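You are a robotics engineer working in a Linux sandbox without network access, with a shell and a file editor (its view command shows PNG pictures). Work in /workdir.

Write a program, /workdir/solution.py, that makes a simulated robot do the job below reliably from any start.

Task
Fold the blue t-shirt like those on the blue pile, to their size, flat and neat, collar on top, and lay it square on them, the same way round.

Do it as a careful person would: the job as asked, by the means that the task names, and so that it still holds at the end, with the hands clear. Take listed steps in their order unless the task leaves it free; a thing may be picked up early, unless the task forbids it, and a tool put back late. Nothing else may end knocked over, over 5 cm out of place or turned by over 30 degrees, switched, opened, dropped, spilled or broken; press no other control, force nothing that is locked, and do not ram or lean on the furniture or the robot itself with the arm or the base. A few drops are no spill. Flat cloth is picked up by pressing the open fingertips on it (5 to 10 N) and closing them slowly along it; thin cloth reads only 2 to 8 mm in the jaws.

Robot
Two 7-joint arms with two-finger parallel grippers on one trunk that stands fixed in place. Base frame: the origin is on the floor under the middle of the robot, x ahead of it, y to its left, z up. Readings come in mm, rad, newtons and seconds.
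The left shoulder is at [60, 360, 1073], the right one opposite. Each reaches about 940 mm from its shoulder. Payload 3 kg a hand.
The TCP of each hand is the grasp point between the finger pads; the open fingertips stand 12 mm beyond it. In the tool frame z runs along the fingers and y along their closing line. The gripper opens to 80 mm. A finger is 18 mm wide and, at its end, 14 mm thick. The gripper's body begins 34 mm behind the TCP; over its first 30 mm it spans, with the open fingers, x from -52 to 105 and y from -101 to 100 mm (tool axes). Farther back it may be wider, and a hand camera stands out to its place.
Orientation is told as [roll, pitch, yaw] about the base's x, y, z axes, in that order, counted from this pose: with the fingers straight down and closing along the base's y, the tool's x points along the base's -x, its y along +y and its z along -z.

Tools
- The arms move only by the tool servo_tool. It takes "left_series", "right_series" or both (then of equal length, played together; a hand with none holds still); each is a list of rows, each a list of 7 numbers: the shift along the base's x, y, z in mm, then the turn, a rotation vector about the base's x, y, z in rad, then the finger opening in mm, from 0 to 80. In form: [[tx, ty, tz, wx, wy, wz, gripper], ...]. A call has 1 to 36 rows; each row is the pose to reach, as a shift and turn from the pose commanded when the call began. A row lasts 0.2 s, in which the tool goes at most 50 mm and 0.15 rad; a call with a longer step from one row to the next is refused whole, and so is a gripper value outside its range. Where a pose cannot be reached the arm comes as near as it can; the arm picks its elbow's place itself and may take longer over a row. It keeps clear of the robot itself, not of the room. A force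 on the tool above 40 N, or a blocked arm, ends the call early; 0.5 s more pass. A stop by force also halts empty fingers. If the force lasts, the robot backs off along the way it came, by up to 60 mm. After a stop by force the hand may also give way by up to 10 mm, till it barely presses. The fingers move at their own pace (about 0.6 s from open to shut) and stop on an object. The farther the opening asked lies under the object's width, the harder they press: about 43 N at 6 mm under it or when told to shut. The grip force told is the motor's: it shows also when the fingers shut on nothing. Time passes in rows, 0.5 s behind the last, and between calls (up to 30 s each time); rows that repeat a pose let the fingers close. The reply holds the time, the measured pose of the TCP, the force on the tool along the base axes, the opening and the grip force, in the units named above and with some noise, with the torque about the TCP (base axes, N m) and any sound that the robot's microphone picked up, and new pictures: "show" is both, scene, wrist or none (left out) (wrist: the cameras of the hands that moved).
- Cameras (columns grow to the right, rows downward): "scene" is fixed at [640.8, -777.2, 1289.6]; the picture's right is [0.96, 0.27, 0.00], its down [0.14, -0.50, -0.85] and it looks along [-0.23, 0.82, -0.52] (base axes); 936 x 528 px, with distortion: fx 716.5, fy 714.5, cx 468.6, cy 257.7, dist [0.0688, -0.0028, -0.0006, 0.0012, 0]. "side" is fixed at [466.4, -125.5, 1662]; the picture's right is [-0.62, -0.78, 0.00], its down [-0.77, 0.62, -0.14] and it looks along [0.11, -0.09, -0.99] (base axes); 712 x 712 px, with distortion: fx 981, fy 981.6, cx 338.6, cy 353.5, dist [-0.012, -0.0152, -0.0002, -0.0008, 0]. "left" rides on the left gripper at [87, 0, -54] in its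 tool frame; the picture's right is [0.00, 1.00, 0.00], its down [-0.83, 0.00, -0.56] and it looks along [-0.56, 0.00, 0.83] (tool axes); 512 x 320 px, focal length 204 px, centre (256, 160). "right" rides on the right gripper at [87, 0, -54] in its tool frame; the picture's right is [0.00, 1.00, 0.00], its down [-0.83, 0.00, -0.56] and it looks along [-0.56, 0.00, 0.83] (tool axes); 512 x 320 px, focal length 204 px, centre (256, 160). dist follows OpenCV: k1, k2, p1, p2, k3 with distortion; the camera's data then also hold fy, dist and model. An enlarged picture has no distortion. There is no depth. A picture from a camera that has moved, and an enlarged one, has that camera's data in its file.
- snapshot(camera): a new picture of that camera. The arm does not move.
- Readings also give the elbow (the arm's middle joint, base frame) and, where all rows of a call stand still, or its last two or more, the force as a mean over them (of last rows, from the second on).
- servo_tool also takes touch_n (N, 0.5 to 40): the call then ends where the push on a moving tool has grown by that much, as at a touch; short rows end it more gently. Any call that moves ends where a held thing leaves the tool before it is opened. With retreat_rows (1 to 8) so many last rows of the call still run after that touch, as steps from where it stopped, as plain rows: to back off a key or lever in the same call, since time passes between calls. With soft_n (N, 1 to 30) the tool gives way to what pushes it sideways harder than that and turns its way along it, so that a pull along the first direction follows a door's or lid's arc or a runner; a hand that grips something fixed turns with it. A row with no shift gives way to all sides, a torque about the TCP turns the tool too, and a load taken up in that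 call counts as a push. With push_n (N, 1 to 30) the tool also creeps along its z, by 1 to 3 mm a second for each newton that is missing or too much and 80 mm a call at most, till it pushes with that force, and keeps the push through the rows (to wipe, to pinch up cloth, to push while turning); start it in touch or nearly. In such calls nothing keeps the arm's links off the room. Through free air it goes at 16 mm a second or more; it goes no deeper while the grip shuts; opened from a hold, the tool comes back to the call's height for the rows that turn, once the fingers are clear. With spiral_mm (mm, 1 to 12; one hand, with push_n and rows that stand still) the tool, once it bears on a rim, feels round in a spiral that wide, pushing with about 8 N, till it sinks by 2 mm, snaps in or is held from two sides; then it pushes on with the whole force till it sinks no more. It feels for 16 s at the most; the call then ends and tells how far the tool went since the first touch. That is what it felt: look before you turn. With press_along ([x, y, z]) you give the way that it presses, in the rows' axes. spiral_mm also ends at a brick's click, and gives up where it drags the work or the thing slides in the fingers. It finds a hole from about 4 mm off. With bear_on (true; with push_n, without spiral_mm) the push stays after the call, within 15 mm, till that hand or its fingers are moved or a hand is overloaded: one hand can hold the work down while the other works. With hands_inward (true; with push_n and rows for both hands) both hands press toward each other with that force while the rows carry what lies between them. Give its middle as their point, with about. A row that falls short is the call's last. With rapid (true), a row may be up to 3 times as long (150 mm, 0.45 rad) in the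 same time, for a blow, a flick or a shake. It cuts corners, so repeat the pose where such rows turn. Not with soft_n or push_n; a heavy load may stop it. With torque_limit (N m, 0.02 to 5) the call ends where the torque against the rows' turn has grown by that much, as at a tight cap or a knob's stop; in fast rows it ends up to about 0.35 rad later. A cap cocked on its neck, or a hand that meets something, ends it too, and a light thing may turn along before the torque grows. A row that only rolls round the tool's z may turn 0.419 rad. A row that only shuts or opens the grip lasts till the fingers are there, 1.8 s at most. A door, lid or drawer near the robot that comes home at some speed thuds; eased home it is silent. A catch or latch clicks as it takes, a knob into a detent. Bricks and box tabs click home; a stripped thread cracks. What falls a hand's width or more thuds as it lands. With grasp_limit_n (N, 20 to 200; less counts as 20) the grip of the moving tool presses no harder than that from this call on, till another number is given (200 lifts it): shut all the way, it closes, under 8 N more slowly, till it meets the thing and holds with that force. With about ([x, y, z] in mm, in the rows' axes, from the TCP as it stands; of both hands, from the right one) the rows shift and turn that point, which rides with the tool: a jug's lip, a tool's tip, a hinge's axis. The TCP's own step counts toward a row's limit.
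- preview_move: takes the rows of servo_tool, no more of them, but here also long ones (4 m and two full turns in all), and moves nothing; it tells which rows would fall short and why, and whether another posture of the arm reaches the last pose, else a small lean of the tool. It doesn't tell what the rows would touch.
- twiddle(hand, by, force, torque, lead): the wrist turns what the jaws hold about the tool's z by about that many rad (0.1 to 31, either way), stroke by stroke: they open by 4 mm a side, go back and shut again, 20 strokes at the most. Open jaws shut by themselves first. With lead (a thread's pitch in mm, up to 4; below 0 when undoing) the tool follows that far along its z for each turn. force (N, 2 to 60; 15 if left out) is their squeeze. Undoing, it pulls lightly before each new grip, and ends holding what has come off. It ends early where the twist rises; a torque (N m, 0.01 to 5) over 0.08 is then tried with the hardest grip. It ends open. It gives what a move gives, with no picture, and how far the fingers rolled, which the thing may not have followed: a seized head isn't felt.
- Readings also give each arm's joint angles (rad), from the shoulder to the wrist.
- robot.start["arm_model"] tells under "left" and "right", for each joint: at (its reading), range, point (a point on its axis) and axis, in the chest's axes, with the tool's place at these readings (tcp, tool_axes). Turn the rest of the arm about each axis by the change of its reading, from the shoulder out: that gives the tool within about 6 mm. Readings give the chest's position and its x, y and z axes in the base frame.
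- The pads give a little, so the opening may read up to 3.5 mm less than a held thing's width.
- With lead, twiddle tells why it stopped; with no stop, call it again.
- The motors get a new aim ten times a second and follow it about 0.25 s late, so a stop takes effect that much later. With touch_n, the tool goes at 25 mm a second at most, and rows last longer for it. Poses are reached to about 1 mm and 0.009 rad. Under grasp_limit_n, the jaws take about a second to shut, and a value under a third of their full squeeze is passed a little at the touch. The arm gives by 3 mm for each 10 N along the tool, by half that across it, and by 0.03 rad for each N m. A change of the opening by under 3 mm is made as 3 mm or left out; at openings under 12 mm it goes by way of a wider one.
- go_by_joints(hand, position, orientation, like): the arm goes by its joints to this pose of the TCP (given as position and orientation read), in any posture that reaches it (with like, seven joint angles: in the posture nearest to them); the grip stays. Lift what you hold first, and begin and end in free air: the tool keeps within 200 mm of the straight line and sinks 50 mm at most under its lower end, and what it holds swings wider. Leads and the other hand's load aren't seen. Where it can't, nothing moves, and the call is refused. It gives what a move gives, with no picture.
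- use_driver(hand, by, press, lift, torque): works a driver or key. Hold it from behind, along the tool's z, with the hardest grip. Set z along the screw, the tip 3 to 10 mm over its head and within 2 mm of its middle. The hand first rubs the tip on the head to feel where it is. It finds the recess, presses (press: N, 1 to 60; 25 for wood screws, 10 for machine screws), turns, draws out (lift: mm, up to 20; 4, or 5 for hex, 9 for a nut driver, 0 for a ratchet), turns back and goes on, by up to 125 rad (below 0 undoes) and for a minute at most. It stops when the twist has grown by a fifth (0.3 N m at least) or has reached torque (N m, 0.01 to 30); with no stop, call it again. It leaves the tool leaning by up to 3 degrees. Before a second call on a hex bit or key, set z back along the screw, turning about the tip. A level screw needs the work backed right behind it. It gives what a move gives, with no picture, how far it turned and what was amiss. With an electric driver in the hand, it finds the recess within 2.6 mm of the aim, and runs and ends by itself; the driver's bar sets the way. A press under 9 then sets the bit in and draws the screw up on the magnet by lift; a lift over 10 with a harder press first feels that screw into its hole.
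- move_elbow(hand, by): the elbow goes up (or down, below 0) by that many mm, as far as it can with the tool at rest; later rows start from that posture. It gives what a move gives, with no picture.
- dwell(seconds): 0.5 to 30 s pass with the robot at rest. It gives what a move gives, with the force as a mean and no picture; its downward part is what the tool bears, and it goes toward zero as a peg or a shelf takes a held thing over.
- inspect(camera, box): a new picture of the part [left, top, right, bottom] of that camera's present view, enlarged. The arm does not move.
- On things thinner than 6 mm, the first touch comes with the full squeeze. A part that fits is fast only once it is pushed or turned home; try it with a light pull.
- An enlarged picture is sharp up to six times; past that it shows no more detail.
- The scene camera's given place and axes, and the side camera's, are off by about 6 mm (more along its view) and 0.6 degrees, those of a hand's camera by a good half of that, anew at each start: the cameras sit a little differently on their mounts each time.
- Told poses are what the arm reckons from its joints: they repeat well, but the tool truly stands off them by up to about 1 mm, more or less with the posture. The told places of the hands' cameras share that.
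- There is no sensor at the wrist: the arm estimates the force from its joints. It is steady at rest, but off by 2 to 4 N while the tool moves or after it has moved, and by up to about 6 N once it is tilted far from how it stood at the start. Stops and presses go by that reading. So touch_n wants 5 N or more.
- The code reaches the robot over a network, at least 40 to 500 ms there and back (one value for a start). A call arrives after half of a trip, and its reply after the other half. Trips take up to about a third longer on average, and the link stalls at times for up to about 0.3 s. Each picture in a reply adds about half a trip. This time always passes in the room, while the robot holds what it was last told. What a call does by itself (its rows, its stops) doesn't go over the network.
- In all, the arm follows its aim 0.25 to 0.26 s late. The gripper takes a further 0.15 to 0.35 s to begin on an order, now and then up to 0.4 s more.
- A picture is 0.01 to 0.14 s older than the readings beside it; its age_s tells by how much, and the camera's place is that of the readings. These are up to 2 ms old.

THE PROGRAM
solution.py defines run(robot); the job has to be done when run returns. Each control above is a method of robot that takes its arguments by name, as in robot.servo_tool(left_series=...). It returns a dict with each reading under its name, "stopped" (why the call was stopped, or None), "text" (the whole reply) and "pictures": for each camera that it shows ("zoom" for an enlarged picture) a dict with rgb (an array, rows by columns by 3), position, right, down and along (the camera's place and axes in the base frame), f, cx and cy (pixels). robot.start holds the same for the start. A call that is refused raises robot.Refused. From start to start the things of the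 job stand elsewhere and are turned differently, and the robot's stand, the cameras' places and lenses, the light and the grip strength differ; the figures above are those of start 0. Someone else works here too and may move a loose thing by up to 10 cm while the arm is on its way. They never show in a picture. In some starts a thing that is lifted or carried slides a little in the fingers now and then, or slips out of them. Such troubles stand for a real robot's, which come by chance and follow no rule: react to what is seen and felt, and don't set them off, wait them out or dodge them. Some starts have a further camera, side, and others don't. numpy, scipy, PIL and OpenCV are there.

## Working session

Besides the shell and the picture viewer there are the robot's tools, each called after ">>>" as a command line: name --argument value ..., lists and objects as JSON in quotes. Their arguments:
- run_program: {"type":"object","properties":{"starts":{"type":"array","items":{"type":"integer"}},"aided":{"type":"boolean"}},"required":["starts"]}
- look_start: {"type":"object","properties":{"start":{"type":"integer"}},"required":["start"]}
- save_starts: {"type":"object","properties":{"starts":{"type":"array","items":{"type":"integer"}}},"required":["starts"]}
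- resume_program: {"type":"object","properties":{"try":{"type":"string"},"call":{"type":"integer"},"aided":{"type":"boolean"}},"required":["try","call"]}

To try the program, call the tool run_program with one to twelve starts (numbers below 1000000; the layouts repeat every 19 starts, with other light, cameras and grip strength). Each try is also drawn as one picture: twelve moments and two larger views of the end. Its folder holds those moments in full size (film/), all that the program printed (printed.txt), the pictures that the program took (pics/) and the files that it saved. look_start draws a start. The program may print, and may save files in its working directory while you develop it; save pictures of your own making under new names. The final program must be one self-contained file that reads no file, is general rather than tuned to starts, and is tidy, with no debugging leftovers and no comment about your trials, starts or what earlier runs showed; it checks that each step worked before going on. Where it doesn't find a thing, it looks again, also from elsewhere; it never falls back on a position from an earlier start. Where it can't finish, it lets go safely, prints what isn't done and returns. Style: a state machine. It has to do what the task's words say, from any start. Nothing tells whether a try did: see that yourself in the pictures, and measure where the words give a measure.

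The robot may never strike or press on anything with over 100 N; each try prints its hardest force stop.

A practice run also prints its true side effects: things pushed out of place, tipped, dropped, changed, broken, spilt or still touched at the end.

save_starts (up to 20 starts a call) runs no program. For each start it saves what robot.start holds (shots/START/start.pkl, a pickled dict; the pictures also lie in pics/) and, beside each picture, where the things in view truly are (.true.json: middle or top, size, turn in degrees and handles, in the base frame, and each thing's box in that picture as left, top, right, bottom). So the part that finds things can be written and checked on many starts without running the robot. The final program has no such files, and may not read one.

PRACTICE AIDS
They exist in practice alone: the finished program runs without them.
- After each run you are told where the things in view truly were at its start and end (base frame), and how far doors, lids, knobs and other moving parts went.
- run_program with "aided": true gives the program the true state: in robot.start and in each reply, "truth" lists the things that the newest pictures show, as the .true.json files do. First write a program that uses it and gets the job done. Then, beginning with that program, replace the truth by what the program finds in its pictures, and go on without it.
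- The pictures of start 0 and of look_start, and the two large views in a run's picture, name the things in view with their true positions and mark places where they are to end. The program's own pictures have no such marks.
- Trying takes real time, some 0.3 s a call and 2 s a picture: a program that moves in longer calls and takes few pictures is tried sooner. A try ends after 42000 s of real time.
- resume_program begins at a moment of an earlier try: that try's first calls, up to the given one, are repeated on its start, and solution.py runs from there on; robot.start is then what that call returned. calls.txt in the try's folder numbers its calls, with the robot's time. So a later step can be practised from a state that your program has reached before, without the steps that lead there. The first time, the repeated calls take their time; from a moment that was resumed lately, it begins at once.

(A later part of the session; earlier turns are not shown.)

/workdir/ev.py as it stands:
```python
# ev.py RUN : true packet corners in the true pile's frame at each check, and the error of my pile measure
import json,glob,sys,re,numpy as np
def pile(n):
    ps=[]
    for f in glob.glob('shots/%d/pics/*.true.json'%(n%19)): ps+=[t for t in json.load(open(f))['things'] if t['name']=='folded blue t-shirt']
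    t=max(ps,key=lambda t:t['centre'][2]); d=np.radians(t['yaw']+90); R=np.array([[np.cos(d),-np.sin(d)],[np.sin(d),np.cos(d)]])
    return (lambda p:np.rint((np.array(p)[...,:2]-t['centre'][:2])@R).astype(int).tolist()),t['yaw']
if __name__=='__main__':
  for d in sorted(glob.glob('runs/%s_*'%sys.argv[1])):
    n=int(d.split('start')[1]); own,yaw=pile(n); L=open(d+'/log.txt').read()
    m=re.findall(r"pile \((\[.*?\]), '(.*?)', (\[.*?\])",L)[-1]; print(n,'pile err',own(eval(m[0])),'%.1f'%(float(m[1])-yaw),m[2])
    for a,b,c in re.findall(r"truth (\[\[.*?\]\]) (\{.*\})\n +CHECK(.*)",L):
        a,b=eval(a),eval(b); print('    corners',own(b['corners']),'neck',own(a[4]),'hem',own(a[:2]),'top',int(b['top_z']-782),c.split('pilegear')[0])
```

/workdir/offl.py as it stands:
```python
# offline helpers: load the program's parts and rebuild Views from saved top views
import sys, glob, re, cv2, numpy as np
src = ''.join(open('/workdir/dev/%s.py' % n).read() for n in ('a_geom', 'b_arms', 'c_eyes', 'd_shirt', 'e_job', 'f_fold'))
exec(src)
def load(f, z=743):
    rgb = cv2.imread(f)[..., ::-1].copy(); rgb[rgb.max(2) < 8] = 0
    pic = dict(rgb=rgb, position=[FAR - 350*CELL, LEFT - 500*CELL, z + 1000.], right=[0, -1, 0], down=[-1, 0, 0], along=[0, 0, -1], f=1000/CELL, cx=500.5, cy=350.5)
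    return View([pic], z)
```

>>> run_program --starts '[114,115,117,119,120,123,124,126,128,129,130,131]' --aided true

```text
start 114: the program ran to its end; ended at 568 s after 174 calls; force stops 0; side effects: none; picture: runs/030_start114/film.png
truly, at the start (base frame, mm): blue t-shirt middle [603.0, -240.0, 762.0], its own corners (two of the hem, then the upper outer ends) [[551.0, -262.0, 743.0], [607.0, -234.0, 742.0], [634.0, -303.0, 741.0], [561.0, -124.0, 742.0]], the middle of its top edge [649.0, -206.0, 742.0], 22% lying open; red pilot middle [538.0, 272.0, 758.0], turned -90.0 degrees; folded blue t-shirt middle [732.0, 40.0, 771.0], turned -88.0 degrees; folded blue t-shirt middle [742.0, 45.0, 750.0], turned -91.0 degrees; blue pilot middle [678.0, 272.0, 758.0], turned -90.0 degrees; wing thumb nut middle [608.0, 322.0, 746.0], turned -90.0 degrees; red tail fin middle [528.0, 362.0, 768.0], turned -82.0 degrees; brass sleeve middle [678.0, 332.0, 762.0], turned -90.0 degrees; wing strut middle [790.0, 275.0, 792.0], turned -90.0 degrees; wing thumb nut middle [608.0, 382.0, 746.0], turned -90.0 degrees
truly, at the end (base frame, mm): blue t-shirt middle [522.0, -240.0, 749.0], its own corners (two of the hem, then the upper outer ends) [[470.0, -523.0, 751.0], [647.0, -269.0, 753.0], [471.0, -3.0, 751.0], [716.0, -293.0, 742.0]], the middle of its top edge [537.0, -101.0, 742.0], 49% lying open; black engine middle [503.0, 482.0, 757.0], turned -96.0 degrees

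start 115: the program ran to its end; ended at 639 s after 206 calls; force stops 0; side effects: none; picture: runs/030_start115/film.png
truly, at the start (base frame, mm): blue t-shirt middle [570.0, -127.0, 762.0], its own corners (two of the hem, then the upper outer ends) [[517.0, -144.0, 743.0], [575.0, -122.0, 742.0], [595.0, -193.0, 741.0], [542.0, -7.0, 741.0]], the middle of its top edge [621.0, -98.0, 742.0], 22% lying open; folded blue t-shirt middle [610.0, 154.0, 771.0], turned -74.0 degrees; folded blue t-shirt middle [620.0, 165.0, 750.0], turned -76.0 degrees; wing strut middle [690.0, 325.0, 792.0], turned -90.0 degrees; yellow cloth middle [606.0, -517.0, 761.0], its own corners [[540.0, -456.0, 741.0], [494.0, -518.0, 761.0], [712.0, -594.0, 743.0], [651.0, -405.0, 743.0]], 24% lying open; wing strut middle [690.0, 363.0, 792.0], turned -90.0 degrees; blue pilot middle [578.0, 322.0, 758.0], turned -90.0 degrees; wooden propeller middle [644.0, 382.0, 768.0], turned -90.0 degrees; wing strut middle [690.0, 401.0, 792.0], turned -90.0 degrees
truly, at the end (base frame, mm): blue t-shirt middle [604.0, 150.0, 794.0], its own corners (two of the hem, then the upper outer ends) [[685.0, 213.0, 794.0], [689.0, 131.0, 790.0], [658.0, 80.0, 793.0], [579.0, 223.0, 791.0]], the middle of its top edge [703.0, 190.0, 790.0], 29% lying open; biplane fuselage middle [568.0, 627.0, 812.0], turned -90.0 degrees; black engine middle [403.0, 532.0, 757.0], turned -96.0 degrees; yellow cloth middle [606.0, -517.0, 760.0], its own corners [[540.0, -456.0, 741.0], [494.0, -518.0, 761.0], [712.0, -594.0, 743.0], [655.0, -405.0, 742.0]], 24% lying open

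start 117: the program ran to its end; ended at 718 s after 220 calls; force stops 0; side effects: none; picture: runs/030_start117/film.png
truly, at the start (base frame, mm): blue t-shirt middle [614.0, -239.0, 762.0], its own corners (two of the hem, then the upper outer ends) [[573.0, -277.0, 743.0], [616.0, -232.0, 742.0], [664.0, -288.0, 741.0], [537.0, -143.0, 741.0]], the middle of its top edge [647.0, -192.0, 742.0], 22% lying open; folded blue t-shirt middle [492.0, 58.0, 771.0], turned -90.0 degrees; folded blue t-shirt middle [502.0, 61.0, 750.0], turned -93.0 degrees; blue pilot middle [578.0, 222.0, 758.0], turned -90.0 degrees; wing strut middle [690.0, 225.0, 792.0], turned -90.0 degrees; red pilot middle [438.0, 222.0, 758.0], turned -90.0 degrees; wing strut middle [690.0, 263.0, 792.0], turned -90.0 degrees; brass sleeve middle [578.0, 282.0, 762.0], turned -90.0 degrees; wing thumb nut middle [508.0, 272.0, 746.0], turned -90.0 degrees; wooden propeller middle [644.0, 282.0, 768.0], turned -90.0 degrees; wing strut middle [690.0, 301.0, 792.0], turned -90.0 degrees; strut block middle [668.0, 282.0, 755.0], turned -90.0 degrees; brass sleeve middle [578.0, 332.0, 762.0], turned -90.0 degrees; yellow cloth middle [606.0, -617.0, 761.0], its own corners [[540.0, -556.0, 741.0], [494.0, -618.0, 761.0], [712.0, -694.0, 743.0], [651.0, -505.0, 743.0]], 24% lying open; red tail fin middle [428.0, 312.0, 768.0], turned -82.0 degrees; wing thumb nut middle [508.0, 332.0, 746.0], turned -90.0 degrees
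truly, at the end (base frame, mm): blue t-shirt middle [555.0, -273.0, 752.0], its own corners (two of the hem, then the upper outer ends) [[575.0, -207.0, 745.0], [619.0, -474.0, 745.0], [435.0, -417.0, 764.0], [541.0, -129.0, 741.0]], the middle of its top edge [415.0, -234.0, 742.0], 52% lying open; biplane fuselage middle [568.0, 527.0, 812.0], turned -90.0 degrees; yellow cloth middle [606.0, -617.0, 761.0], its own corners [[540.0, -556.0, 741.0], [494.0, -618.0, 761.0], [712.0, -694.0, 743.0], [651.0, -505.0, 743.0]], 24% lying open; black engine middle [403.0, 432.0, 757.0], turned -96.0 degrees

start 119: the program ran to its end; ended at 655 s after 201 calls; force stops 0; side effects: none; picture: runs/030_start119/film.png
truly, at the start (base frame, mm): blue t-shirt middle [550.0, -214.0, 762.0], its own corners (two of the hem, then the upper outer ends) [[496.0, -228.0, 743.0], [555.0, -209.0, 742.0], [570.0, -281.0, 741.0], [528.0, -93.0, 742.0]], the middle of its top edge [601.0, -189.0, 742.0], 22% lying open; yellow cloth middle [605.0, -517.0, 761.0], its own corners [[540.0, -456.0, 741.0], [494.0, -518.0, 761.0], [712.0, -594.0, 743.0], [651.0, -406.0, 743.0]], 24% lying open; folded blue t-shirt middle [516.0, 126.0, 771.0], turned -110.0 degrees; folded blue t-shirt middle [525.0, 129.0, 750.0], turned -113.0 degrees; red pilot middle [438.0, 322.0, 758.0], turned -90.0 degrees
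truly, at the end (base frame, mm): blue t-shirt middle [458.0, -280.0, 747.0], its own corners (two of the hem, then the upper outer ends) [[541.0, -227.0, 749.0], [372.0, -37.0, 742.0], [624.0, -139.0, 741.0], [421.0, -421.0, 745.0]], the middle of its top edge [581.0, -394.0, 744.0], 59% lying open; biplane fuselage middle [568.0, 627.0, 812.0], turned -90.0 degrees; black engine middle [403.0, 532.0, 757.0], turned -96.0 degrees

start 120: the program ran to its end; ended at 605 s after 283 calls; force stops 0; side effects: none; picture: runs/030_start120/film.png
truly, at the start (base frame, mm): blue t-shirt middle [505.0, 0.0, 762.0], its own corners (two of the hem, then the upper outer ends) [[450.0, -8.0, 743.0], [510.0, 4.0, 742.0], [519.0, -69.0, 741.0], [495.0, 123.0, 741.0]], the middle of its top edge [559.0, 21.0, 742.0], 22% lying open; folded blue t-shirt middle [579.0, 271.0, 771.0], turned -62.0 degrees; folded blue t-shirt middle [585.0, 276.0, 750.0], turned -64.0 degrees; yellow cloth middle [556.0, -367.0, 761.0], its own corners [[490.0, -306.0, 741.0], [444.0, -368.0, 761.0], [662.0, -444.0, 743.0], [601.0, -255.0, 743.0]], 24% lying open; wing strut middle [640.0, 475.0, 792.0], turned -90.0 degrees; blue pilot middle [528.0, 472.0, 758.0], turned -90.0 degrees; wing strut middle [640.0, 513.0, 792.0], turned -90.0 degrees; wooden propeller middle [594.0, 532.0, 768.0], turned -90.0 degrees; brass sleeve middle [528.0, 532.0, 762.0], turned -90.0 degrees; wing thumb nut middle [458.0, 522.0, 746.0], turned -90.0 degrees; wing strut middle [640.0, 551.0, 792.0], turned -90.0 degrees; strut block middle [618.0, 532.0, 755.0], turned -90.0 degrees; brass sleeve middle [528.0, 582.0, 762.0], turned -90.0 degrees; wing strut middle [640.0,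 589.0, 792.0], turned -90.0 degrees; wing thumb nut middle [458.0, 582.0, 746.0], turned -90.0 degrees; red tail fin middle [378.0, 562.0, 768.0], turned -82.0 degrees
truly, at the end (base frame, mm): blue t-shirt middle [574.0, 271.0, 795.0], its own corners (two of the hem, then the upper outer ends) [[595.0, 349.0, 804.0], [673.0, 225.0, 791.0], [582.0, 253.0, 787.0], [580.0, 347.0, 792.0]], the middle of its top edge [669.0, 300.0, 789.0], 28% lying open; blue pilot middle [528.0, 472.0, 758.0], turned -90.0 degrees; red pilot middle [388.0, 472.0, 758.0], turned -90.0 degrees; wing thumb nut middle [458.0, 522.0, 746.0], turned -90.0 degrees; brass sleeve middle [528.0, 532.0, 762.0], turned -90.0 degrees; wing strut middle [640.0, 475.0, 792.0], turned -90.0 degrees; wooden propeller middle [594.0, 532.0, 768.0], turned -90.0 degrees; wing strut middle [640.0, 513.0, 792.0], turned -90.0 degrees; folded blue t-shirt middle [574.0, 268.0, 771.0], turned -62.0 degrees; brass sleeve middle [528.0, 582.0, 762.0], turned -90.0 degrees; red tail fin middle [378.0, 562.0, 768.0], turned -82.0 degrees; wing thumb nut middle [458.0, 582.0, 746.0], turned -90.0 degrees; folded blue t-shirt middle [580.0, 272.0, 750.0], turned -65.0 degrees; wing strut middle [640.0, 551.0, 792.0], turned -90.0 degrees; strut block middle [618.0, 532.0, 755.0], turned -90.0 degrees; wing strut middle [640.0, 589.0, 792.0], turned -90.0 degrees

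start 123: the program ran to its end; ended at 617 s after 207 calls; force stops 0; side effects: none; picture: runs/030_start123/film.png
truly, at the start (base frame, mm): blue t-shirt middle [538.0, 11.0, 762.0], its own corners (two of the hem, then the upper outer ends) [[488.0, -14.0, 743.0], [542.0, 17.0, 742.0], [573.0, -50.0, 741.0], [490.0, 124.0, 742.0]], the middle of its top edge [583.0, 48.0, 742.0], 22% lying open; folded blue t-shirt middle [629.0, 299.0, 771.0], turned -63.0 degrees; yellow cloth middle [605.0, -317.0, 761.0], its own corners [[540.0, -256.0, 741.0], [494.0, -318.0, 761.0], [712.0, -394.0, 743.0], [651.0, -206.0, 743.0]], 24% lying open; folded blue t-shirt middle [635.0, 304.0, 750.0], turned -66.0 degrees; red pilot middle [438.0, 522.0, 758.0], turned -90.0 degrees; blue pilot middle [578.0, 522.0, 758.0], turned -90.0 degrees; wing strut middle [690.0, 525.0, 792.0], turned -90.0 degrees; wing thumb nut middle [508.0, 572.0, 746.0], turned -90.0 degrees; brass sleeve middle [578.0, 582.0, 762.0], turned -90.0 degrees; wing strut middle [690.0, 563.0, 792.0], turned -90.0 degrees; wooden propeller middle [644.0, 582.0, 768.0], turned -90.0 degrees; red tail fin middle [428.0, 612.0, 768.0], turned -82.0 degrees; strut block middle [668.0, 582.0, 755.0], turned -90.0 degrees; wing strut middle [690.0, 601.0, 792.0], turned -90.0 degrees; brass sleeve middle [578.0, 632.0, 762.0], turned -90.0 degrees
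truly, at the end (base frame, mm): blue t-shirt middle [620.0, 294.0, 795.0], its own corners (two of the hem, then the upper outer ends) [[675.0, 328.0, 794.0], [703.0, 315.0, 793.0], [671.0, 262.0, 793.0], [619.0, 386.0, 790.0]], the middle of its top edge [716.0, 345.0, 783.0], 29% lying open; red tail fin middle [428.0, 612.0, 768.0], turned -82.0 degrees; red pilot middle [438.0, 522.0, 758.0], turned -90.0 degrees; wing thumb nut middle [508.0, 572.0, 746.0], turned -90.0 degrees; wing thumb nut middle [508.0, 632.0, 746.0], turned -90.0 degrees; brass sleeve middle [578.0, 582.0, 762.0], turned -90.0 degrees; brass sleeve middle [578.0, 632.0, 762.0], turned -90.0 degrees; black engine middle [403.0, 732.0, 757.0], turned -96.0 degrees; blue pilot middle [578.0, 522.0, 758.0], turned -90.0 degrees; wooden propeller middle [644.0, 582.0, 768.0], turned -90.0 degrees; wing strut middle [690.0, 601.0, 792.0], turned -90.0 degrees

start 124: the program ran to its end; ended at 607 s after 196 calls; force stops 0; side effects: club tee is still touched; picture: runs/030_start124/film.png
truly, at the start (base frame, mm): blue t-shirt middle [611.0, -176.0, 762.0], its own corners (two of the hem, then the upper outer ends) [[567.0, -210.0, 743.0], [614.0, -170.0, 742.0], [657.0, -230.0, 741.0], [543.0, -74.0, 742.0]], the middle of its top edge [648.0, -132.0, 742.0], 22% lying open; folded blue t-shirt middle [736.0, 150.0, 771.0], turned -118.0 degrees; folded blue t-shirt middle [745.0, 154.0, 750.0], turned -120.0 degrees; wing strut middle [790.0, 325.0, 792.0], turned -90.0 degrees; blue pilot middle [678.0, 322.0, 758.0], turned -90.0 degrees; wing strut middle [790.0, 363.0, 792.0], turned -90.0 degrees; yellow cloth middle [706.0, -517.0, 761.0], its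 own corners [[640.0, -456.0, 741.0], [594.0, -518.0, 761.0], [812.0, -594.0, 743.0], [751.0, -405.0, 743.0]], 24% lying open; wooden propeller middle [744.0, 382.0, 768.0], turned -90.0 degrees; red pilot middle [538.0, 322.0, 758.0], turned -90.0 degrees; brass sleeve middle [678.0, 382.0, 762.0], turned -90.0 degrees; wing strut middle [790.0, 401.0, 792.0], turned -90.0 degrees
truly, at the end (base frame, mm): blue t-shirt middle [394.0, -615.0, 988.0], its own corners (two of the hem, then the upper outer ends) [[323.0, -638.0, 790.0], [387.0, -663.0, 836.0], [396.0, -662.0, 992.0], [427.0, -575.0, 904.0]], the middle of its top edge [428.0, -660.0, 1075.0], 11% lying open; black engine middle [503.0, 532.0, 757.0], turned -96.0 degrees

start 126: the program ran to its end; ended at 636 s after 216 calls; force stops 0; side effects: none; picture: runs/030_start126/film.png
truly, at the start (base frame, mm): blue t-shirt middle [718.0, -219.0, 762.0], its own corners (two of the hem, then the upper outer ends) [[664.0, -232.0, 743.0], [723.0, -214.0, 742.0], [738.0, -286.0, 741.0], [696.0, -98.0, 742.0]], the middle of its top edge [769.0, -193.0, 742.0], 22% lying open; folded blue t-shirt middle [743.0, 155.0, 771.0], turned -65.0 degrees; folded blue t-shirt middle [750.0, 161.0, 750.0], turned -68.0 degrees; blue pilot middle [728.0, 322.0, 758.0], turned -90.0 degrees; red pilot middle [588.0, 322.0, 758.0], turned -90.0 degrees; wing strut middle [840.0, 325.0, 792.0], turned -90.0 degrees; wing strut middle [840.0, 363.0, 792.0], turned -90.0 degrees; brass sleeve middle [728.0, 382.0, 762.0], turned -90.0 degrees; wing thumb nut middle [658.0, 372.0, 746.0], turned -90.0 degrees; wooden propeller middle [794.0, 382.0, 768.0], turned -90.0 degrees; wing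 strut middle [840.0, 401.0, 792.0], turned -90.0 degrees; strut block middle [818.0, 382.0, 755.0], turned -90.0 degrees; brass sleeve middle [728.0, 432.0, 762.0], turned -90.0 degrees; red tail fin middle [578.0, 412.0, 768.0], turned -82.0 degrees; wing thumb nut middle [658.0, 432.0, 746.0], turned -90.0 degrees; wing strut middle [840.0, 439.0, 792.0], turned -90.0 degrees
truly, at the end (base frame, mm): blue t-shirt middle [655.0, -218.0, 757.0], its own corners (two of the hem, then the upper outer ends) [[570.0, -461.0, 742.0], [610.0, -256.0, 742.0], [639.0, 4.0, 758.0], [669.0, -234.0, 741.0]], the middle of its top edge [725.0, -121.0, 742.0], 35% lying open; black engine middle [553.0, 532.0, 757.0], turned -96.0 degrees

start 128: the program ran to its end; ended at 706 s after 236 calls; force stops 0; side effects: none; picture: runs/030_start128/film.png
truly, at the start (base frame, mm): blue t-shirt middle [475.0, 61.0, 762.0], its own corners (two of the hem, then the upper outer ends) [[426.0, 35.0, 743.0], [479.0, 67.0, 742.0], [511.0, 0.0, 741.0], [426.0, 174.0, 741.0]], the middle of its top edge [519.0, 98.0, 742.0], 22% lying open; folded blue t-shirt middle [386.0, 326.0, 771.0], turned -98.0 degrees; folded blue t-shirt middle [396.0, 322.0, 750.0], turned -101.0 degrees; wing strut middle [590.0, 525.0, 792.0], turned -90.0 degrees; blue pilot middle [478.0, 522.0, 758.0], turned -90.0 degrees; wing strut middle [590.0, 563.0, 792.0], turned -90.0 degrees; yellow cloth middle [505.0, -317.0, 761.0], its own corners [[440.0, -256.0, 741.0], [394.0, -318.0, 761.0], [612.0, -394.0, 743.0], [551.0, -206.0, 743.0]], 24% lying open; wooden propeller middle [544.0, 582.0, 768.0], turned -90.0 degrees; brass sleeve middle [478.0, 582.0, 762.0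], turned -90.0 degrees; wing strut middle [590.0, 601.0, 792.0], turned -90.0 degrees; strut block middle [568.0, 582.0, 755.0], turned -90.0 degrees; wing thumb nut middle [408.0, 572.0, 746.0], turned -90.0 degrees; wing strut middle [590.0, 639.0, 792.0], turned -90.0 degrees; brass sleeve middle [478.0, 632.0, 762.0], turned -90.0 degrees; wing thumb nut middle [408.0, 632.0, 746.0], turned -90.0 degrees
truly, at the end (base frame, mm): blue t-shirt middle [392.0, -31.0, 748.0], its own corners (two of the hem, then the upper outer ends) [[544.0, 163.0, 742.0], [603.0, -130.0, 743.0], [334.0, -205.0, 748.0], [318.0, 91.0, 758.0]], the middle of its top edge [377.0, -42.0, 741.0], 66% lying open; wing strut middle [590.0, 601.0, 792.0], turned -90.0 degrees; wooden propeller middle [544.0, 582.0, 768.0], turned -90.0 degrees; wing strut middle [590.0, 563.0, 792.0], turned -90.0 degrees; wing strut middle [590.0, 639.0, 792.0], turned -90.0 degrees; brass sleeve middle [478.0, 582.0, 762.0], turned -90.0 degrees; brass sleeve middle [478.0, 632.0, 762.0], turned -90.0 degrees; wing strut middle [590.0, 525.0, 792.0], turned -90.0 degrees; blue pilot middle [478.0, 522.0, 758.0], turned -90.0 degrees; wing thumb nut middle [408.0, 572.0, 746.0], turned -90.0 degrees; wing thumb nut middle [408.0, 632.0, 746.0], turned -90.0 degrees; red tail fin middle [328.0, 612.0, 768.0], turned -82.0 degrees; red pilot middle [338.0, 522.0, 758.0], turned -90.0 degrees; strut block middle [568.0, 582.0, 755.0], turned -90.0 degrees

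start 129: the program ran to its end; ended at 499 s after 164 calls; force stops 0; side effects: none; picture: runs/030_start129/film.png
truly, at the start (base frame, mm): blue t-shirt middle [469.0, 26.0, 762.0], its own corners (two of the hem, then the upper outer ends) [[428.0, -12.0, 743.0], [471.0, 33.0, 742.0], [520.0, -22.0, 741.0], [390.0, 121.0, 741.0]], the middle of its top edge [501.0, 74.0, 742.0], 22% lying open; folded blue t-shirt middle [473.0, 300.0, 771.0], turned -90.0 degrees; folded blue t-shirt middle [483.0, 303.0, 750.0], turned -93.0 degrees; yellow cloth middle [505.0, -317.0, 761.0], its own corners [[440.0, -256.0, 741.0], [394.0, -318.0, 761.0], [612.0, -394.0, 743.0], [551.0, -206.0, 743.0]], 24% lying open; wing strut middle [590.0, 525.0, 792.0], turned -90.0 degrees; wing strut middle [590.0, 563.0, 792.0], turned -90.0 degrees; wooden propeller middle [544.0, 582.0, 768.0], turned -90.0 degrees; wing strut middle [590.0, 601.0, 792.0], turned -90.0 degrees; strut block middle [568.0, 582.0, 755.0], turned -90.0 degrees
truly, at the end (base frame, mm): blue t-shirt middle [462.0, 301.0, 794.0], its own corners (two of the hem, then the upper outer ends) [[562.0, 341.0, 791.0], [542.0, 284.0, 793.0], [494.0, 267.0, 789.0], [454.0, 333.0, 786.0]], the middle of its top edge [564.0, 315.0, 790.0], 27% lying open; wing strut middle [590.0, 601.0, 792.0], turned -90.0 degrees; wooden propeller middle [544.0, 582.0, 768.0], turned -90.0 degrees; wing strut middle [590.0, 563.0, 792.0], turned -90.0 degrees; wing strut middle [590.0, 639.0, 792.0], turned -90.0 degrees; brass sleeve middle [478.0, 582.0, 762.0], turned -90.0 degrees; brass sleeve middle [478.0, 632.0, 762.0], turned -90.0 degrees; wing strut middle [590.0, 525.0, 792.0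], turned -90.0 degrees; blue pilot middle [478.0, 522.0, 758.0], turned -90.0 degrees; wing thumb nut middle [408.0, 572.0, 746.0], turned -90.0 degrees; wing thumb nut middle [408.0, 632.0, 746.0], turned -90.0 degrees; red tail fin middle [328.0, 612.0, 768.0], turned -82.0 degrees; red pilot middle [338.0, 522.0, 758.0], turned -90.0 degrees; strut block middle [568.0, 582.0, 755.0], turned -90.0 degrees

start 130: the program ran to its end; ended at 463 s after 152 calls; force stops 1, the hardest at 54 N; side effects: none; picture: runs/030_start130/film.png
truly, at the start (base frame, mm): blue t-shirt middle [583.0, -279.0, 762.0], its own corners (two of the hem, then the upper outer ends) [[536.0, -308.0, 743.0], [586.0, -272.0, 742.0], [624.0, -336.0, 741.0], [525.0, -170.0, 742.0]], the middle of its top edge [624.0, -238.0, 742.0], 22% lying open; folded blue t-shirt middle [534.0, -9.0, 771.0], turned -112.0 degrees; folded blue t-shirt middle [544.0, -5.0, 750.0], turned -115.0 degrees; red pilot middle [438.0, 172.0, 758.0], turned -90.0 degrees; blue pilot middle [578.0, 172.0, 758.0], turned -90.0 degrees; wing strut middle [690.0, 175.0, 792.0], turned -90.0 degrees; wing thumb nut middle [508.0, 222.0, 746.0], turned -90.0 degrees; brass sleeve middle [578.0, 232.0, 762.0], turned -90.0 degrees; wing strut middle [690.0, 213.0, 792.0], turned -90.0 degrees; wooden propeller middle [644.0, 232.0, 768.0], turned -90.0 degrees; red tail fin middle [428.0, 262.0, 768.0], turned -82.0 degrees; strut block middle [668.0, 232.0, 755.0], turned -90.0 degrees; yellow cloth middle [606.0, -667.0, 761.0], its own corners [[540.0, -606.0, 741.0], [494.0, -668.0, 761.0], [712.0, -744.0, 743.0], [651.0, -555.0, 743.0]], 24% lying open; wing thumb nut middle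 [508.0, 282.0, 746.0], turned -90.0 degrees; brass sleeve middle [578.0, 282.0, 762.0], turned -90.0 degrees; wing strut middle [690.0, 251.0, 792.0], turned -90.0 degrees
truly, at the end (base frame, mm): blue t-shirt middle [528.0, -8.0, 795.0], its own corners (two of the hem, then the upper outer ends) [[622.0, -8.0, 785.0], [559.0, -69.0, 796.0], [527.0, -59.0, 790.0], [575.0, 28.0, 794.0]], the middle of its top edge [625.0, -51.0, 783.0], 28% lying open; biplane fuselage middle [568.0, 477.0, 812.0], turned -90.0 degrees; yellow cloth middle [606.0, -667.0, 761.0], its own corners [[540.0, -606.0, 741.0], [494.0, -668.0, 761.0], [712.0, -744.0, 743.0], [651.0, -555.0, 743.0]], 24% lying open

start 131: the program ran to its end; ended at 618 s after 200 calls; force stops 0; side effects: none; picture: runs/030_start131/film.png
truly, at the start (base frame, mm): blue t-shirt middle [636.0, -92.0, 762.0], its own corners (two of the hem, then the upper outer ends) [[583.0, -108.0, 743.0], [641.0, -87.0, 742.0], [660.0, -158.0, 741.0], [609.0, 28.0, 741.0]], the middle of its top edge [687.0, -64.0, 742.0], 22% lying open; folded blue t-shirt middle [743.0, 128.0, 771.0], turned -81.0 degrees; yellow cloth middle [705.0, -467.0, 761.0], its own corners [[640.0, -406.0, 741.0], [594.0, -468.0, 761.0], [812.0, -544.0, 743.0], [751.0, -356.0, 743.0]], 24% lying open; folded blue t-shirt middle [754.0, 139.0, 750.0], turned -84.0 degrees; red pilot middle [538.0, 372.0, 758.0], turned -90.0 degrees; blue pilot middle [678.0, 372.0, 758.0], turned -90.0 degrees; wing thumb nut middle [608.0, 422.0, 746.0], turned -90.0 degrees; wing strut middle [790.0, 375.0, 792.0], turned -90.0 degrees; brass sleeve middle [678.0, 432.0, 762.0], turned -90.0 degrees; red tail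 fin middle [528.0, 462.0, 768.0], turned -82.0 degrees; wooden propeller middle [744.0, 432.0, 768.0], turned -90.0 degrees; wing strut middle [790.0, 413.0, 792.0], turned -90.0 degrees; wing thumb nut middle [608.0, 482.0, 746.0], turned -90.0 degrees; brass sleeve middle [678.0, 482.0, 762.0], turned -90.0 degrees
truly, at the end (base frame, mm): blue t-shirt middle [658.0, -154.0, 747.0], its own corners (two of the hem, then the upper outer ends) [[864.0, -120.0, 758.0], [860.0, -282.0, 748.0], [573.0, -351.0, 741.0], [605.0, 38.0, 751.0]], the middle of its top edge [460.0, -136.0, 742.0], 81% lying open; black engine middle [503.0, 582.0, 757.0], turned -96.0 degrees; red tail fin middle [528.0, 462.0, 768.0], turned -82.0 degrees
```

```bash
cd /workdir; cat summ.sh; ./summ.sh 030; python3 ev.py 030; grep -H "oblong\|SIDES\|COLLAR\|CHECK\|flat\|REPORT\|P slant\|Traceback" runs/030_*/log.txt | sed 's/runs.030_start//; s/.log.txt//' | cut -c1-170
```

```text
#!/bin/sh
# summ.sh RUN : one line of states per start
for d in /workdir/runs/$1_*; do echo "$(basename $d | cut -d_ -f2) $(grep -E '^\[|REPORT|Error' $d/log.txt | sed -E 's/^\[[^]]*\] //; s/hang_by_corner/HC/; s/draw_out/ro/; s/take_tail/tt/; s/spread/SP/; s/assess/a/; s/hang_by_hem/HEM/; s/lay_away/LA/; s/begin_anew/ANEW/; s/lay_sideways/SIDE/; s/survey|find_pile//; s/fold_sides/FS/; s/free_sleeves/SL/; s/fold_in_half/FH/; s/take_packet/TP/; s/lay_on_pile/PUT/; s/put_on_pile/PUT/' | tr '\n' ' ') $(grep '^\[' $d/log.txt | tail -1 | cut -d']' -f1)]"; grep '!!' $d/log.txt | cut -c1-170 | head -${2:-3}; done
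start114   a HC ro tt SP a HC ro tt SP a HC ro tt SP a HC ro tt SP a HC ro tt ro tt SP a SP a SP  [8362/514 #162]
start115   a HC ro tt SP a HEM SIDE a HEM SIDE a HEM LA a SP a SP a HEM LA a FS FS FS FH TP PUT check REPORT Done: the shirt lies folded on the pile.  [7823/628 #200]
   !! #45 left hand out of reach, approached as far as the arm can: row 16 (row 16: the arm would meet the other arm; short by 12.0 mm and 0.017 rad)
   !! #144 stopped in row 8 (right hand): the held thing left the tool; the commanded pose is now the measured one
start117   a HC ro tt ro tt SP a HEM LA a FS FS FS FH TP ANEW a HC ro tt ro tt SP a SP a HEM SIDE a HEM SIDE a HEM  [8303/657 #206]
start119   a HC ro tt ro tt ro tt SP a SP a HEM SIDE a HEM LA a FS FS FS FH TP ANEW a HC ro tt ro tt SP  [8432/614 #191]
start120   a HC ro tt SP a SP a SP a SP a HEM LA a FS FS FS FH TP PUT check clear_pile recover a HC ro a HC ro a HC ro a HC ro a HC ro a clear_pile REPORT Not done: the shirt was not found.  [6327/558 #265]
   !! #159 left hand out of reach, approached as far as the arm can: row 4 (row 4: joint 5, 6 at its end (1 is at the shoulder); short by 19.0 mm and 0.122 rad)
   !! #161 left hand out of reach, approached as far as the arm can: row 2 (row 2: joint 5, 6 at its end (1 is at the shoulder); short by 19.0 mm and 0.035 rad)
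   !! #163 left hand out of reach, approached as far as the arm can: row 2 (row 2: joint 5, 6 at its end (1 is at the shoulder); short by 10.0 mm and 0.052 rad)
start123   a HC ro tt SP a SP a SP a HEM SIDE a HEM LA a SP a HEM LA a FS FS FS FS FH TP PUT check REPORT Done: the shirt lies folded on the pile.  [7788/598 #199]
start124   a HC ro tt SP a HC ro tt SP a SP a SP a HEM LA a FS FS FS FH TP PUT check clear_pile recover a HC ro  [8023/575 #188]
start126   a HC ro tt ro tt SP a SP a HEM LA a FS FS FS FH TP ANEW a HC ro tt ro tt SP a SP a HEM SIDE recover a HC ro tt  [8420/614 #207]
   !! #193 right hand out of reach, approached as far as the arm can: row 14 (row 14: the arm would meet the other arm; short by 7.0 mm and 0.07 rad)
start128   a HC ro tt SP a HEM SIDE a HEM LA a SP a HEM LA a FS FS FS FH TP ANEW a HC ro tt ro tt SP a SP a HEM LA a SP  [8066/660 #226]
   !! #62 left hand out of reach, approached as far as the arm can: row 15 (row 15: the arm would meet the other arm; short by 28.0 mm and 0.087 rad)
start129   a HC ro tt SP a SP a SP a SP a HEM LA a FS FS FS FH TP PUT check REPORT Done: the shirt lies folded on the pile.  [6173/487 #158]
start130   a HC ro tt ro tt SP a SP a HEM LA a FS FS FS FH TP PUT check REPORT Done: the shirt lies folded on the pile.  [6299/453 #146]
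   !! #61 stopped in row 8 (right hand): the force on the tool passed its limit at 54 N (the readings are from after the stop); the commanded pose is now the measured one
start131   a HC ro tt SP a HC ro tt SP a HEM SIDE recover a HC ro tt ro tt SP a HEM SIDE a HEM LA a SP a HEM LA a FS  [8407/569 #184]
   !! #78 right hand out of reach, approached as far as the arm can: row 19 (row 19: the arm would meet the other arm; short by 3.0 mm and 0.0 rad)
114 pile err [3, -1] -0.8 [182, 221]
115 pile err [2, 0] 0.2 [182, 222]
    corners [[-95, 100], [-109, -88], [92, -102], [86, 102]] neck [99, 9] hem [[88, 36], [70, -44]] top 32  along [-4, 2] across [12, 20]
117 pile err [-1, -1] -0.7 [183, 224]
119 pile err [0, -8] 0.3 [181, 221]
120 pile err [1, 0] -0.2 [180, 218]
    corners [[-98, 95], [-106, -87], [82, -104], [96, 88]] neck [93, -17] hem [[51, 61], [61, -85]] top 37  along [-1, 16] across [17, 29]
123 pile err [1, -6] -0.5 [180, 217]
    corners [[-112, 84], [-106, -90], [102, -99], [85, 100]] neck [99, 1] hem [[55, 5], [74, -20]] top 34  along [-9, 3] across [11, 10]
124 pile err [0, 0] 0.0 [181, 222]
    corners [[-111, -95], [96, -121], [97, 123], [-86, 98]] neck [112, -2] hem [[98, 57], [67, -75]] top 31  along [-4, 11] across [29, 33]
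126 pile err [1, -2] -0.3 [179, 219]
128 pile err [5, 3] -0.6 [181, 222]
129 pile err [4, -2] 0.1 [179, 218]
    corners [[-104, 86], [-102, -93], [96, -83], [94, 89]] neck [91, 15] hem [[89, 41], [69, -16]] top 34  along [-4, -3] across [7, 6]
130 pile err [-1, -1] -0.6 [178, 219]
    corners [[-113, -82], [104, -92], [98, 91], [-97, 94]] neck [100, -5] hem [[81, 34], [46, -46]] top 35  along [-2, 3] across [3, 12]
131 pile err [5, 1] -0.6 [180, 218]
115:   flat False fit 0.08 None
115:   flat True fit 0.81 ([365, -182], np.float64(-0.01))
115:   P slant 25
115:   oblong L 442 W 186 out 4 fill 0.96 [378, -179] -0.01 96/-94 97/-91 92/-91 93/-93 92/-94 88/-92 86/-85 gear None
115:   oblong L 217 W 198 out 2 fill 0.94 [559, -177] -0.08 100/-98 100/-100 97/-100 97/-100 94/-99 95/-97 97/-88 gear [90, 20]
115:   COLLAR skew -0.02 [21, -1]
115:   SIDES [106, 96]
115:   COLLAR skew 0.01 [4, 5]
115:REPORT Done: the shirt lies folded on the pile.
115:   CHECK along [-4, 2] across [12, 20]
117:   flat False fit 0.06 None
117:   flat True fit 0.84 ([368, -287], np.float64(0.0))
117:   P slant 15
117:   oblong L 443 W 186 out 4 fill 0.94 [375, -277] -0.02 90/-90 93/-92 93/-94 93/-96 96/-93 94/-92 89/-88 gear None
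117:   oblong L 221 W 207 out 7 fill 0.86 [495, -272] -0.20 103/-103 104/-104 104/-104 103/-105 107/-104 110/-103 69/-65 gear [85, 23]
119:   flat False fit 0.06 None
119:   flat True fit 0.81 ([363, -227], np.float64(-0.02))
119:   P slant 25
119:   oblong L 437 W 179 out 3 fill 0.95 [374, -245] 0.02 85/-89 88/-91 88/-91 89/-88 91/-87 91/-86 89/-87 gear None
119:   oblong L 226 W 198 out 8 fill 0.90 [504, -253] -0.09 97/-94 98/-96 99/-98 99/-100 100/-102 104/-102 107/-65 gear [88, 37]
119:   COLLAR skew 0.04 [9, 25]
120:   flat False fit 0.00 None
120:   flat False fit 0.11 None
120:   flat True fit 0.80 ([374, -66], np.float64(0.07))
120:   P slant 25
120:   oblong L 432 W 183 out 4 fill 0.95 [381, -70] 0.07 91/-91 86/-92 85/-91 90/-90 93/-90 93/-89 90/-94 gear None
120:   oblong L 218 W 191 out 1 fill 0.90 [642, -62] 0.17 96/-95 96/-95 97/-95 96/-96 95/-96 92/-96 79/-93 gear [78, 11]
120:   COLLAR skew -0.06 [4, -15]
120:   SIDES [95, 96]
120:   CHECK along [-1, 16] across [17, 29]
120:REPORT Not done: the shirt was not found.
123:   flat False fit 0.10 None
123:   flat False fit 0.49 None
123:   flat False fit 0.41 None
123:   flat True fit 0.82 ([362, -20], np.float64(0.01))
123:   P slant 15
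123:   oblong L 444 W 186 out 2 fill 0.95 [376, 1] -0.04 93/-91 92/-93 92/-93 95/-95 94/-91 89/-85 77/-79 gear None
123:   oblong L 237 W 182 out 5 fill 0.93 [653, -5] -0.09 93/-93 91/-92 96/-91 92/-90 84/-90 86/-87 87/-91 gear [97, 9]
123:   COLLAR skew 0.08 [7, 2]
123:   SIDES [92, 85]
123:   COLLAR skew 0.05 [4, 0]
123:REPORT Done: the shirt lies folded on the pile.
123:   CHECK along [-9, 3] across [11, 10]
124:   flat False fit 0.06 None
124:   flat True fit 0.80 ([430, -183], np.float64(0.05))
124:   P slant 25
124:   oblong L 434 W 194 out 4 fill 0.95 [446, -164] 0.01 94/-95 96/-98 96/-97 96/-96 95/-95 100/-100 101/-96 gear None
124:   oblong L 231 W 203 out 4 fill 0.93 [574, -158] -0.02 103/-102 105/-102 101/-101 101/-99 101/-97 95/-93 87/-97 gear [97, 22]
124:   COLLAR skew 0.03 [14, 8]
124:   SIDES [124, 102]
124:   CHECK along [-4, 11] across [29, 33]
126:   flat False fit 0.08 None
126:   flat True fit 0.79 ([501, -197], np.float64(0.21))
126:   P slant 25
126:   oblong L 435 W 189 out 6 fill 0.92 [513, -174] 0.15 87/-100 96/-95 94/-83 96/-89 97/-90 89/-95 83/-94 gear None
126:   oblong L 241 W 202 out 2 fill 0.89 [625, -157] 0.04 102/-100 101/-101 100/-102 98/-102 100/-102 103/-82 76/-84 gear [95, 15]
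126:   flat False fit 0.02 ([513, -182], np.float64(0.21))
128:   flat False fit 0.53 None
128:   flat False fit 0.21 None
128:   flat True fit 0.78 ([385, -21], np.float64(-0.06))
128:   P slant 15
128:   oblong L 438 W 193 out 3 fill 0.93 [386, -39] -0.03 94/-91 99/-98 97/-97 94/-98 91/-96 96/-94 92/-93 gear None
128:   oblong L 233 W 208 out 5 fill 0.91 [598, -32] -0.06 107/-105 109/-105 101/-104 103/-102 104/-103 102/-97 94/-87 gear [96, 9]
128:   flat False fit 0.10 ([385, -21], np.float64(-0.06))
128:   flat False fit 0.75 ([385, -21], np.float64(-0.06))
129:   flat False fit 0.10 None
129:   flat True fit 0.86 ([364, -21], np.float64(0.02))
129:   P slant 15
129:   oblong L 438 W 179 out 5 fill 0.93 [372, -24] 0.03 84/-77 82/-83 86/-88 91/-91 88/-91 94/-88 89/-82 gear None
129:   oblong L 226 W 181 out 4 fill 0.90 [612, -23] 0.08 90/-91 93/-92 92/-90 88/-89 82/-86 78/-84 67/-81 gear [89, 12]
129:   COLLAR skew -0.00 [9, -5]
129:   SIDES [88, 87]
129:   COLLAR skew 0.09 [-1, 15]
129:REPORT Done: the shirt lies folded on the pile.
129:   CHECK along [-4, -3] across [7, 6]
130:   flat False fit 0.07 None
130:   flat True fit 0.82 ([375, -336], np.float64(0.08))
130:   P slant 25
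130:   oblong L 447 W 175 out 4 fill 0.93 [386, -329] 0.06 87/-91 83/-88 83/-81 88/-80 92/-86 88/-88 83/-83 gear None
130:   oblong L 226 W 184 out 4 fill 0.90 [501, -316] -0.07 93/-95 93/-95 92/-92 90/-90 87/-89 88/-85 89/-75 gear [92, 15]
130:   COLLAR skew 0.06 [12, 5]
130:   SIDES [94, 82]
130:   COLLAR skew -0.00 [12, -6]
130:REPORT Done: the shirt lies folded on the pile.
130:   CHECK along [-2, 3] across [3, 12]
131:   flat False fit 0.73 None
131:   flat False fit 0.07 None
131:   flat True fit 0.81 ([426, -148], np.float64(-0.02))
131:   P slant 15
```

```bash
cd /workdir; cat fold.py; N=6 W=300 python3 fold.py 030 115 123 129 130 120
```

```text
# fold.py RUN starts... : per start the flat shirt, each fold view, the packet and the end, in one row
exec(open('/workdir/offl.py').read())
rows=[]; N=int(__import__('os').environ.get('N',6)); W=int(__import__('os').environ.get('W',310))
for s in sys.argv[2:]:
    s,_,ix=s.partition(':')
    d='runs/%s_start%s'%(sys.argv[1],s); L=open(d+'/log.txt').read()
    m=list(re.finditer(r'look (\d+) area[^\n]*\n   flat True fit \S+ \(\[(\S+), (\S+)\]',L))
    if not m: continue
    m=m[-1] if 'LAST' in __import__('os').environ else m[int(ix or 0)]; k0=int(m[1]); c=np.array([float(m[2])+205,float(m[3])])
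    pile=eval(re.findall(r'pile \((\[.*?\])',L)[1]); looks={int(a) for a in re.findall(r'look (\d+) area',L)}
    ims=[]
    for f in sorted(glob.glob(d+'/top_*')):
        k=int(f.split('top_')[1][:2])
        if k<k0 or (k not in looks and 'put_on' not in f and 'take_pa' not in f): continue
        cc,r=(c,250) if k in looks else (pile,170)
        im=cv2.imread(f); i,j=cell(cc); R=int(r/CELL); im=cv2.copyMakeBorder(im,R,R,R,R,0)[i:i+2*R,j:j+2*R]
        im=cv2.resize(cv2.convertScaleAbs(im,alpha=min(2,105/max(1,np.median(im)))),(W,W),interpolation=cv2.INTER_AREA)
        cv2.putText(im,'%s/%02d'%(s,k),(3,14),0,.5,(0,255,255),1); ims.append(im)
    ims=ims[:N]; rows.append(np.hstack(ims+[np.zeros((W,W,3),'u1')]*(N-len(ims))))
cv2.imwrite('v/a.jpg',np.vstack(rows),[1,90])
```

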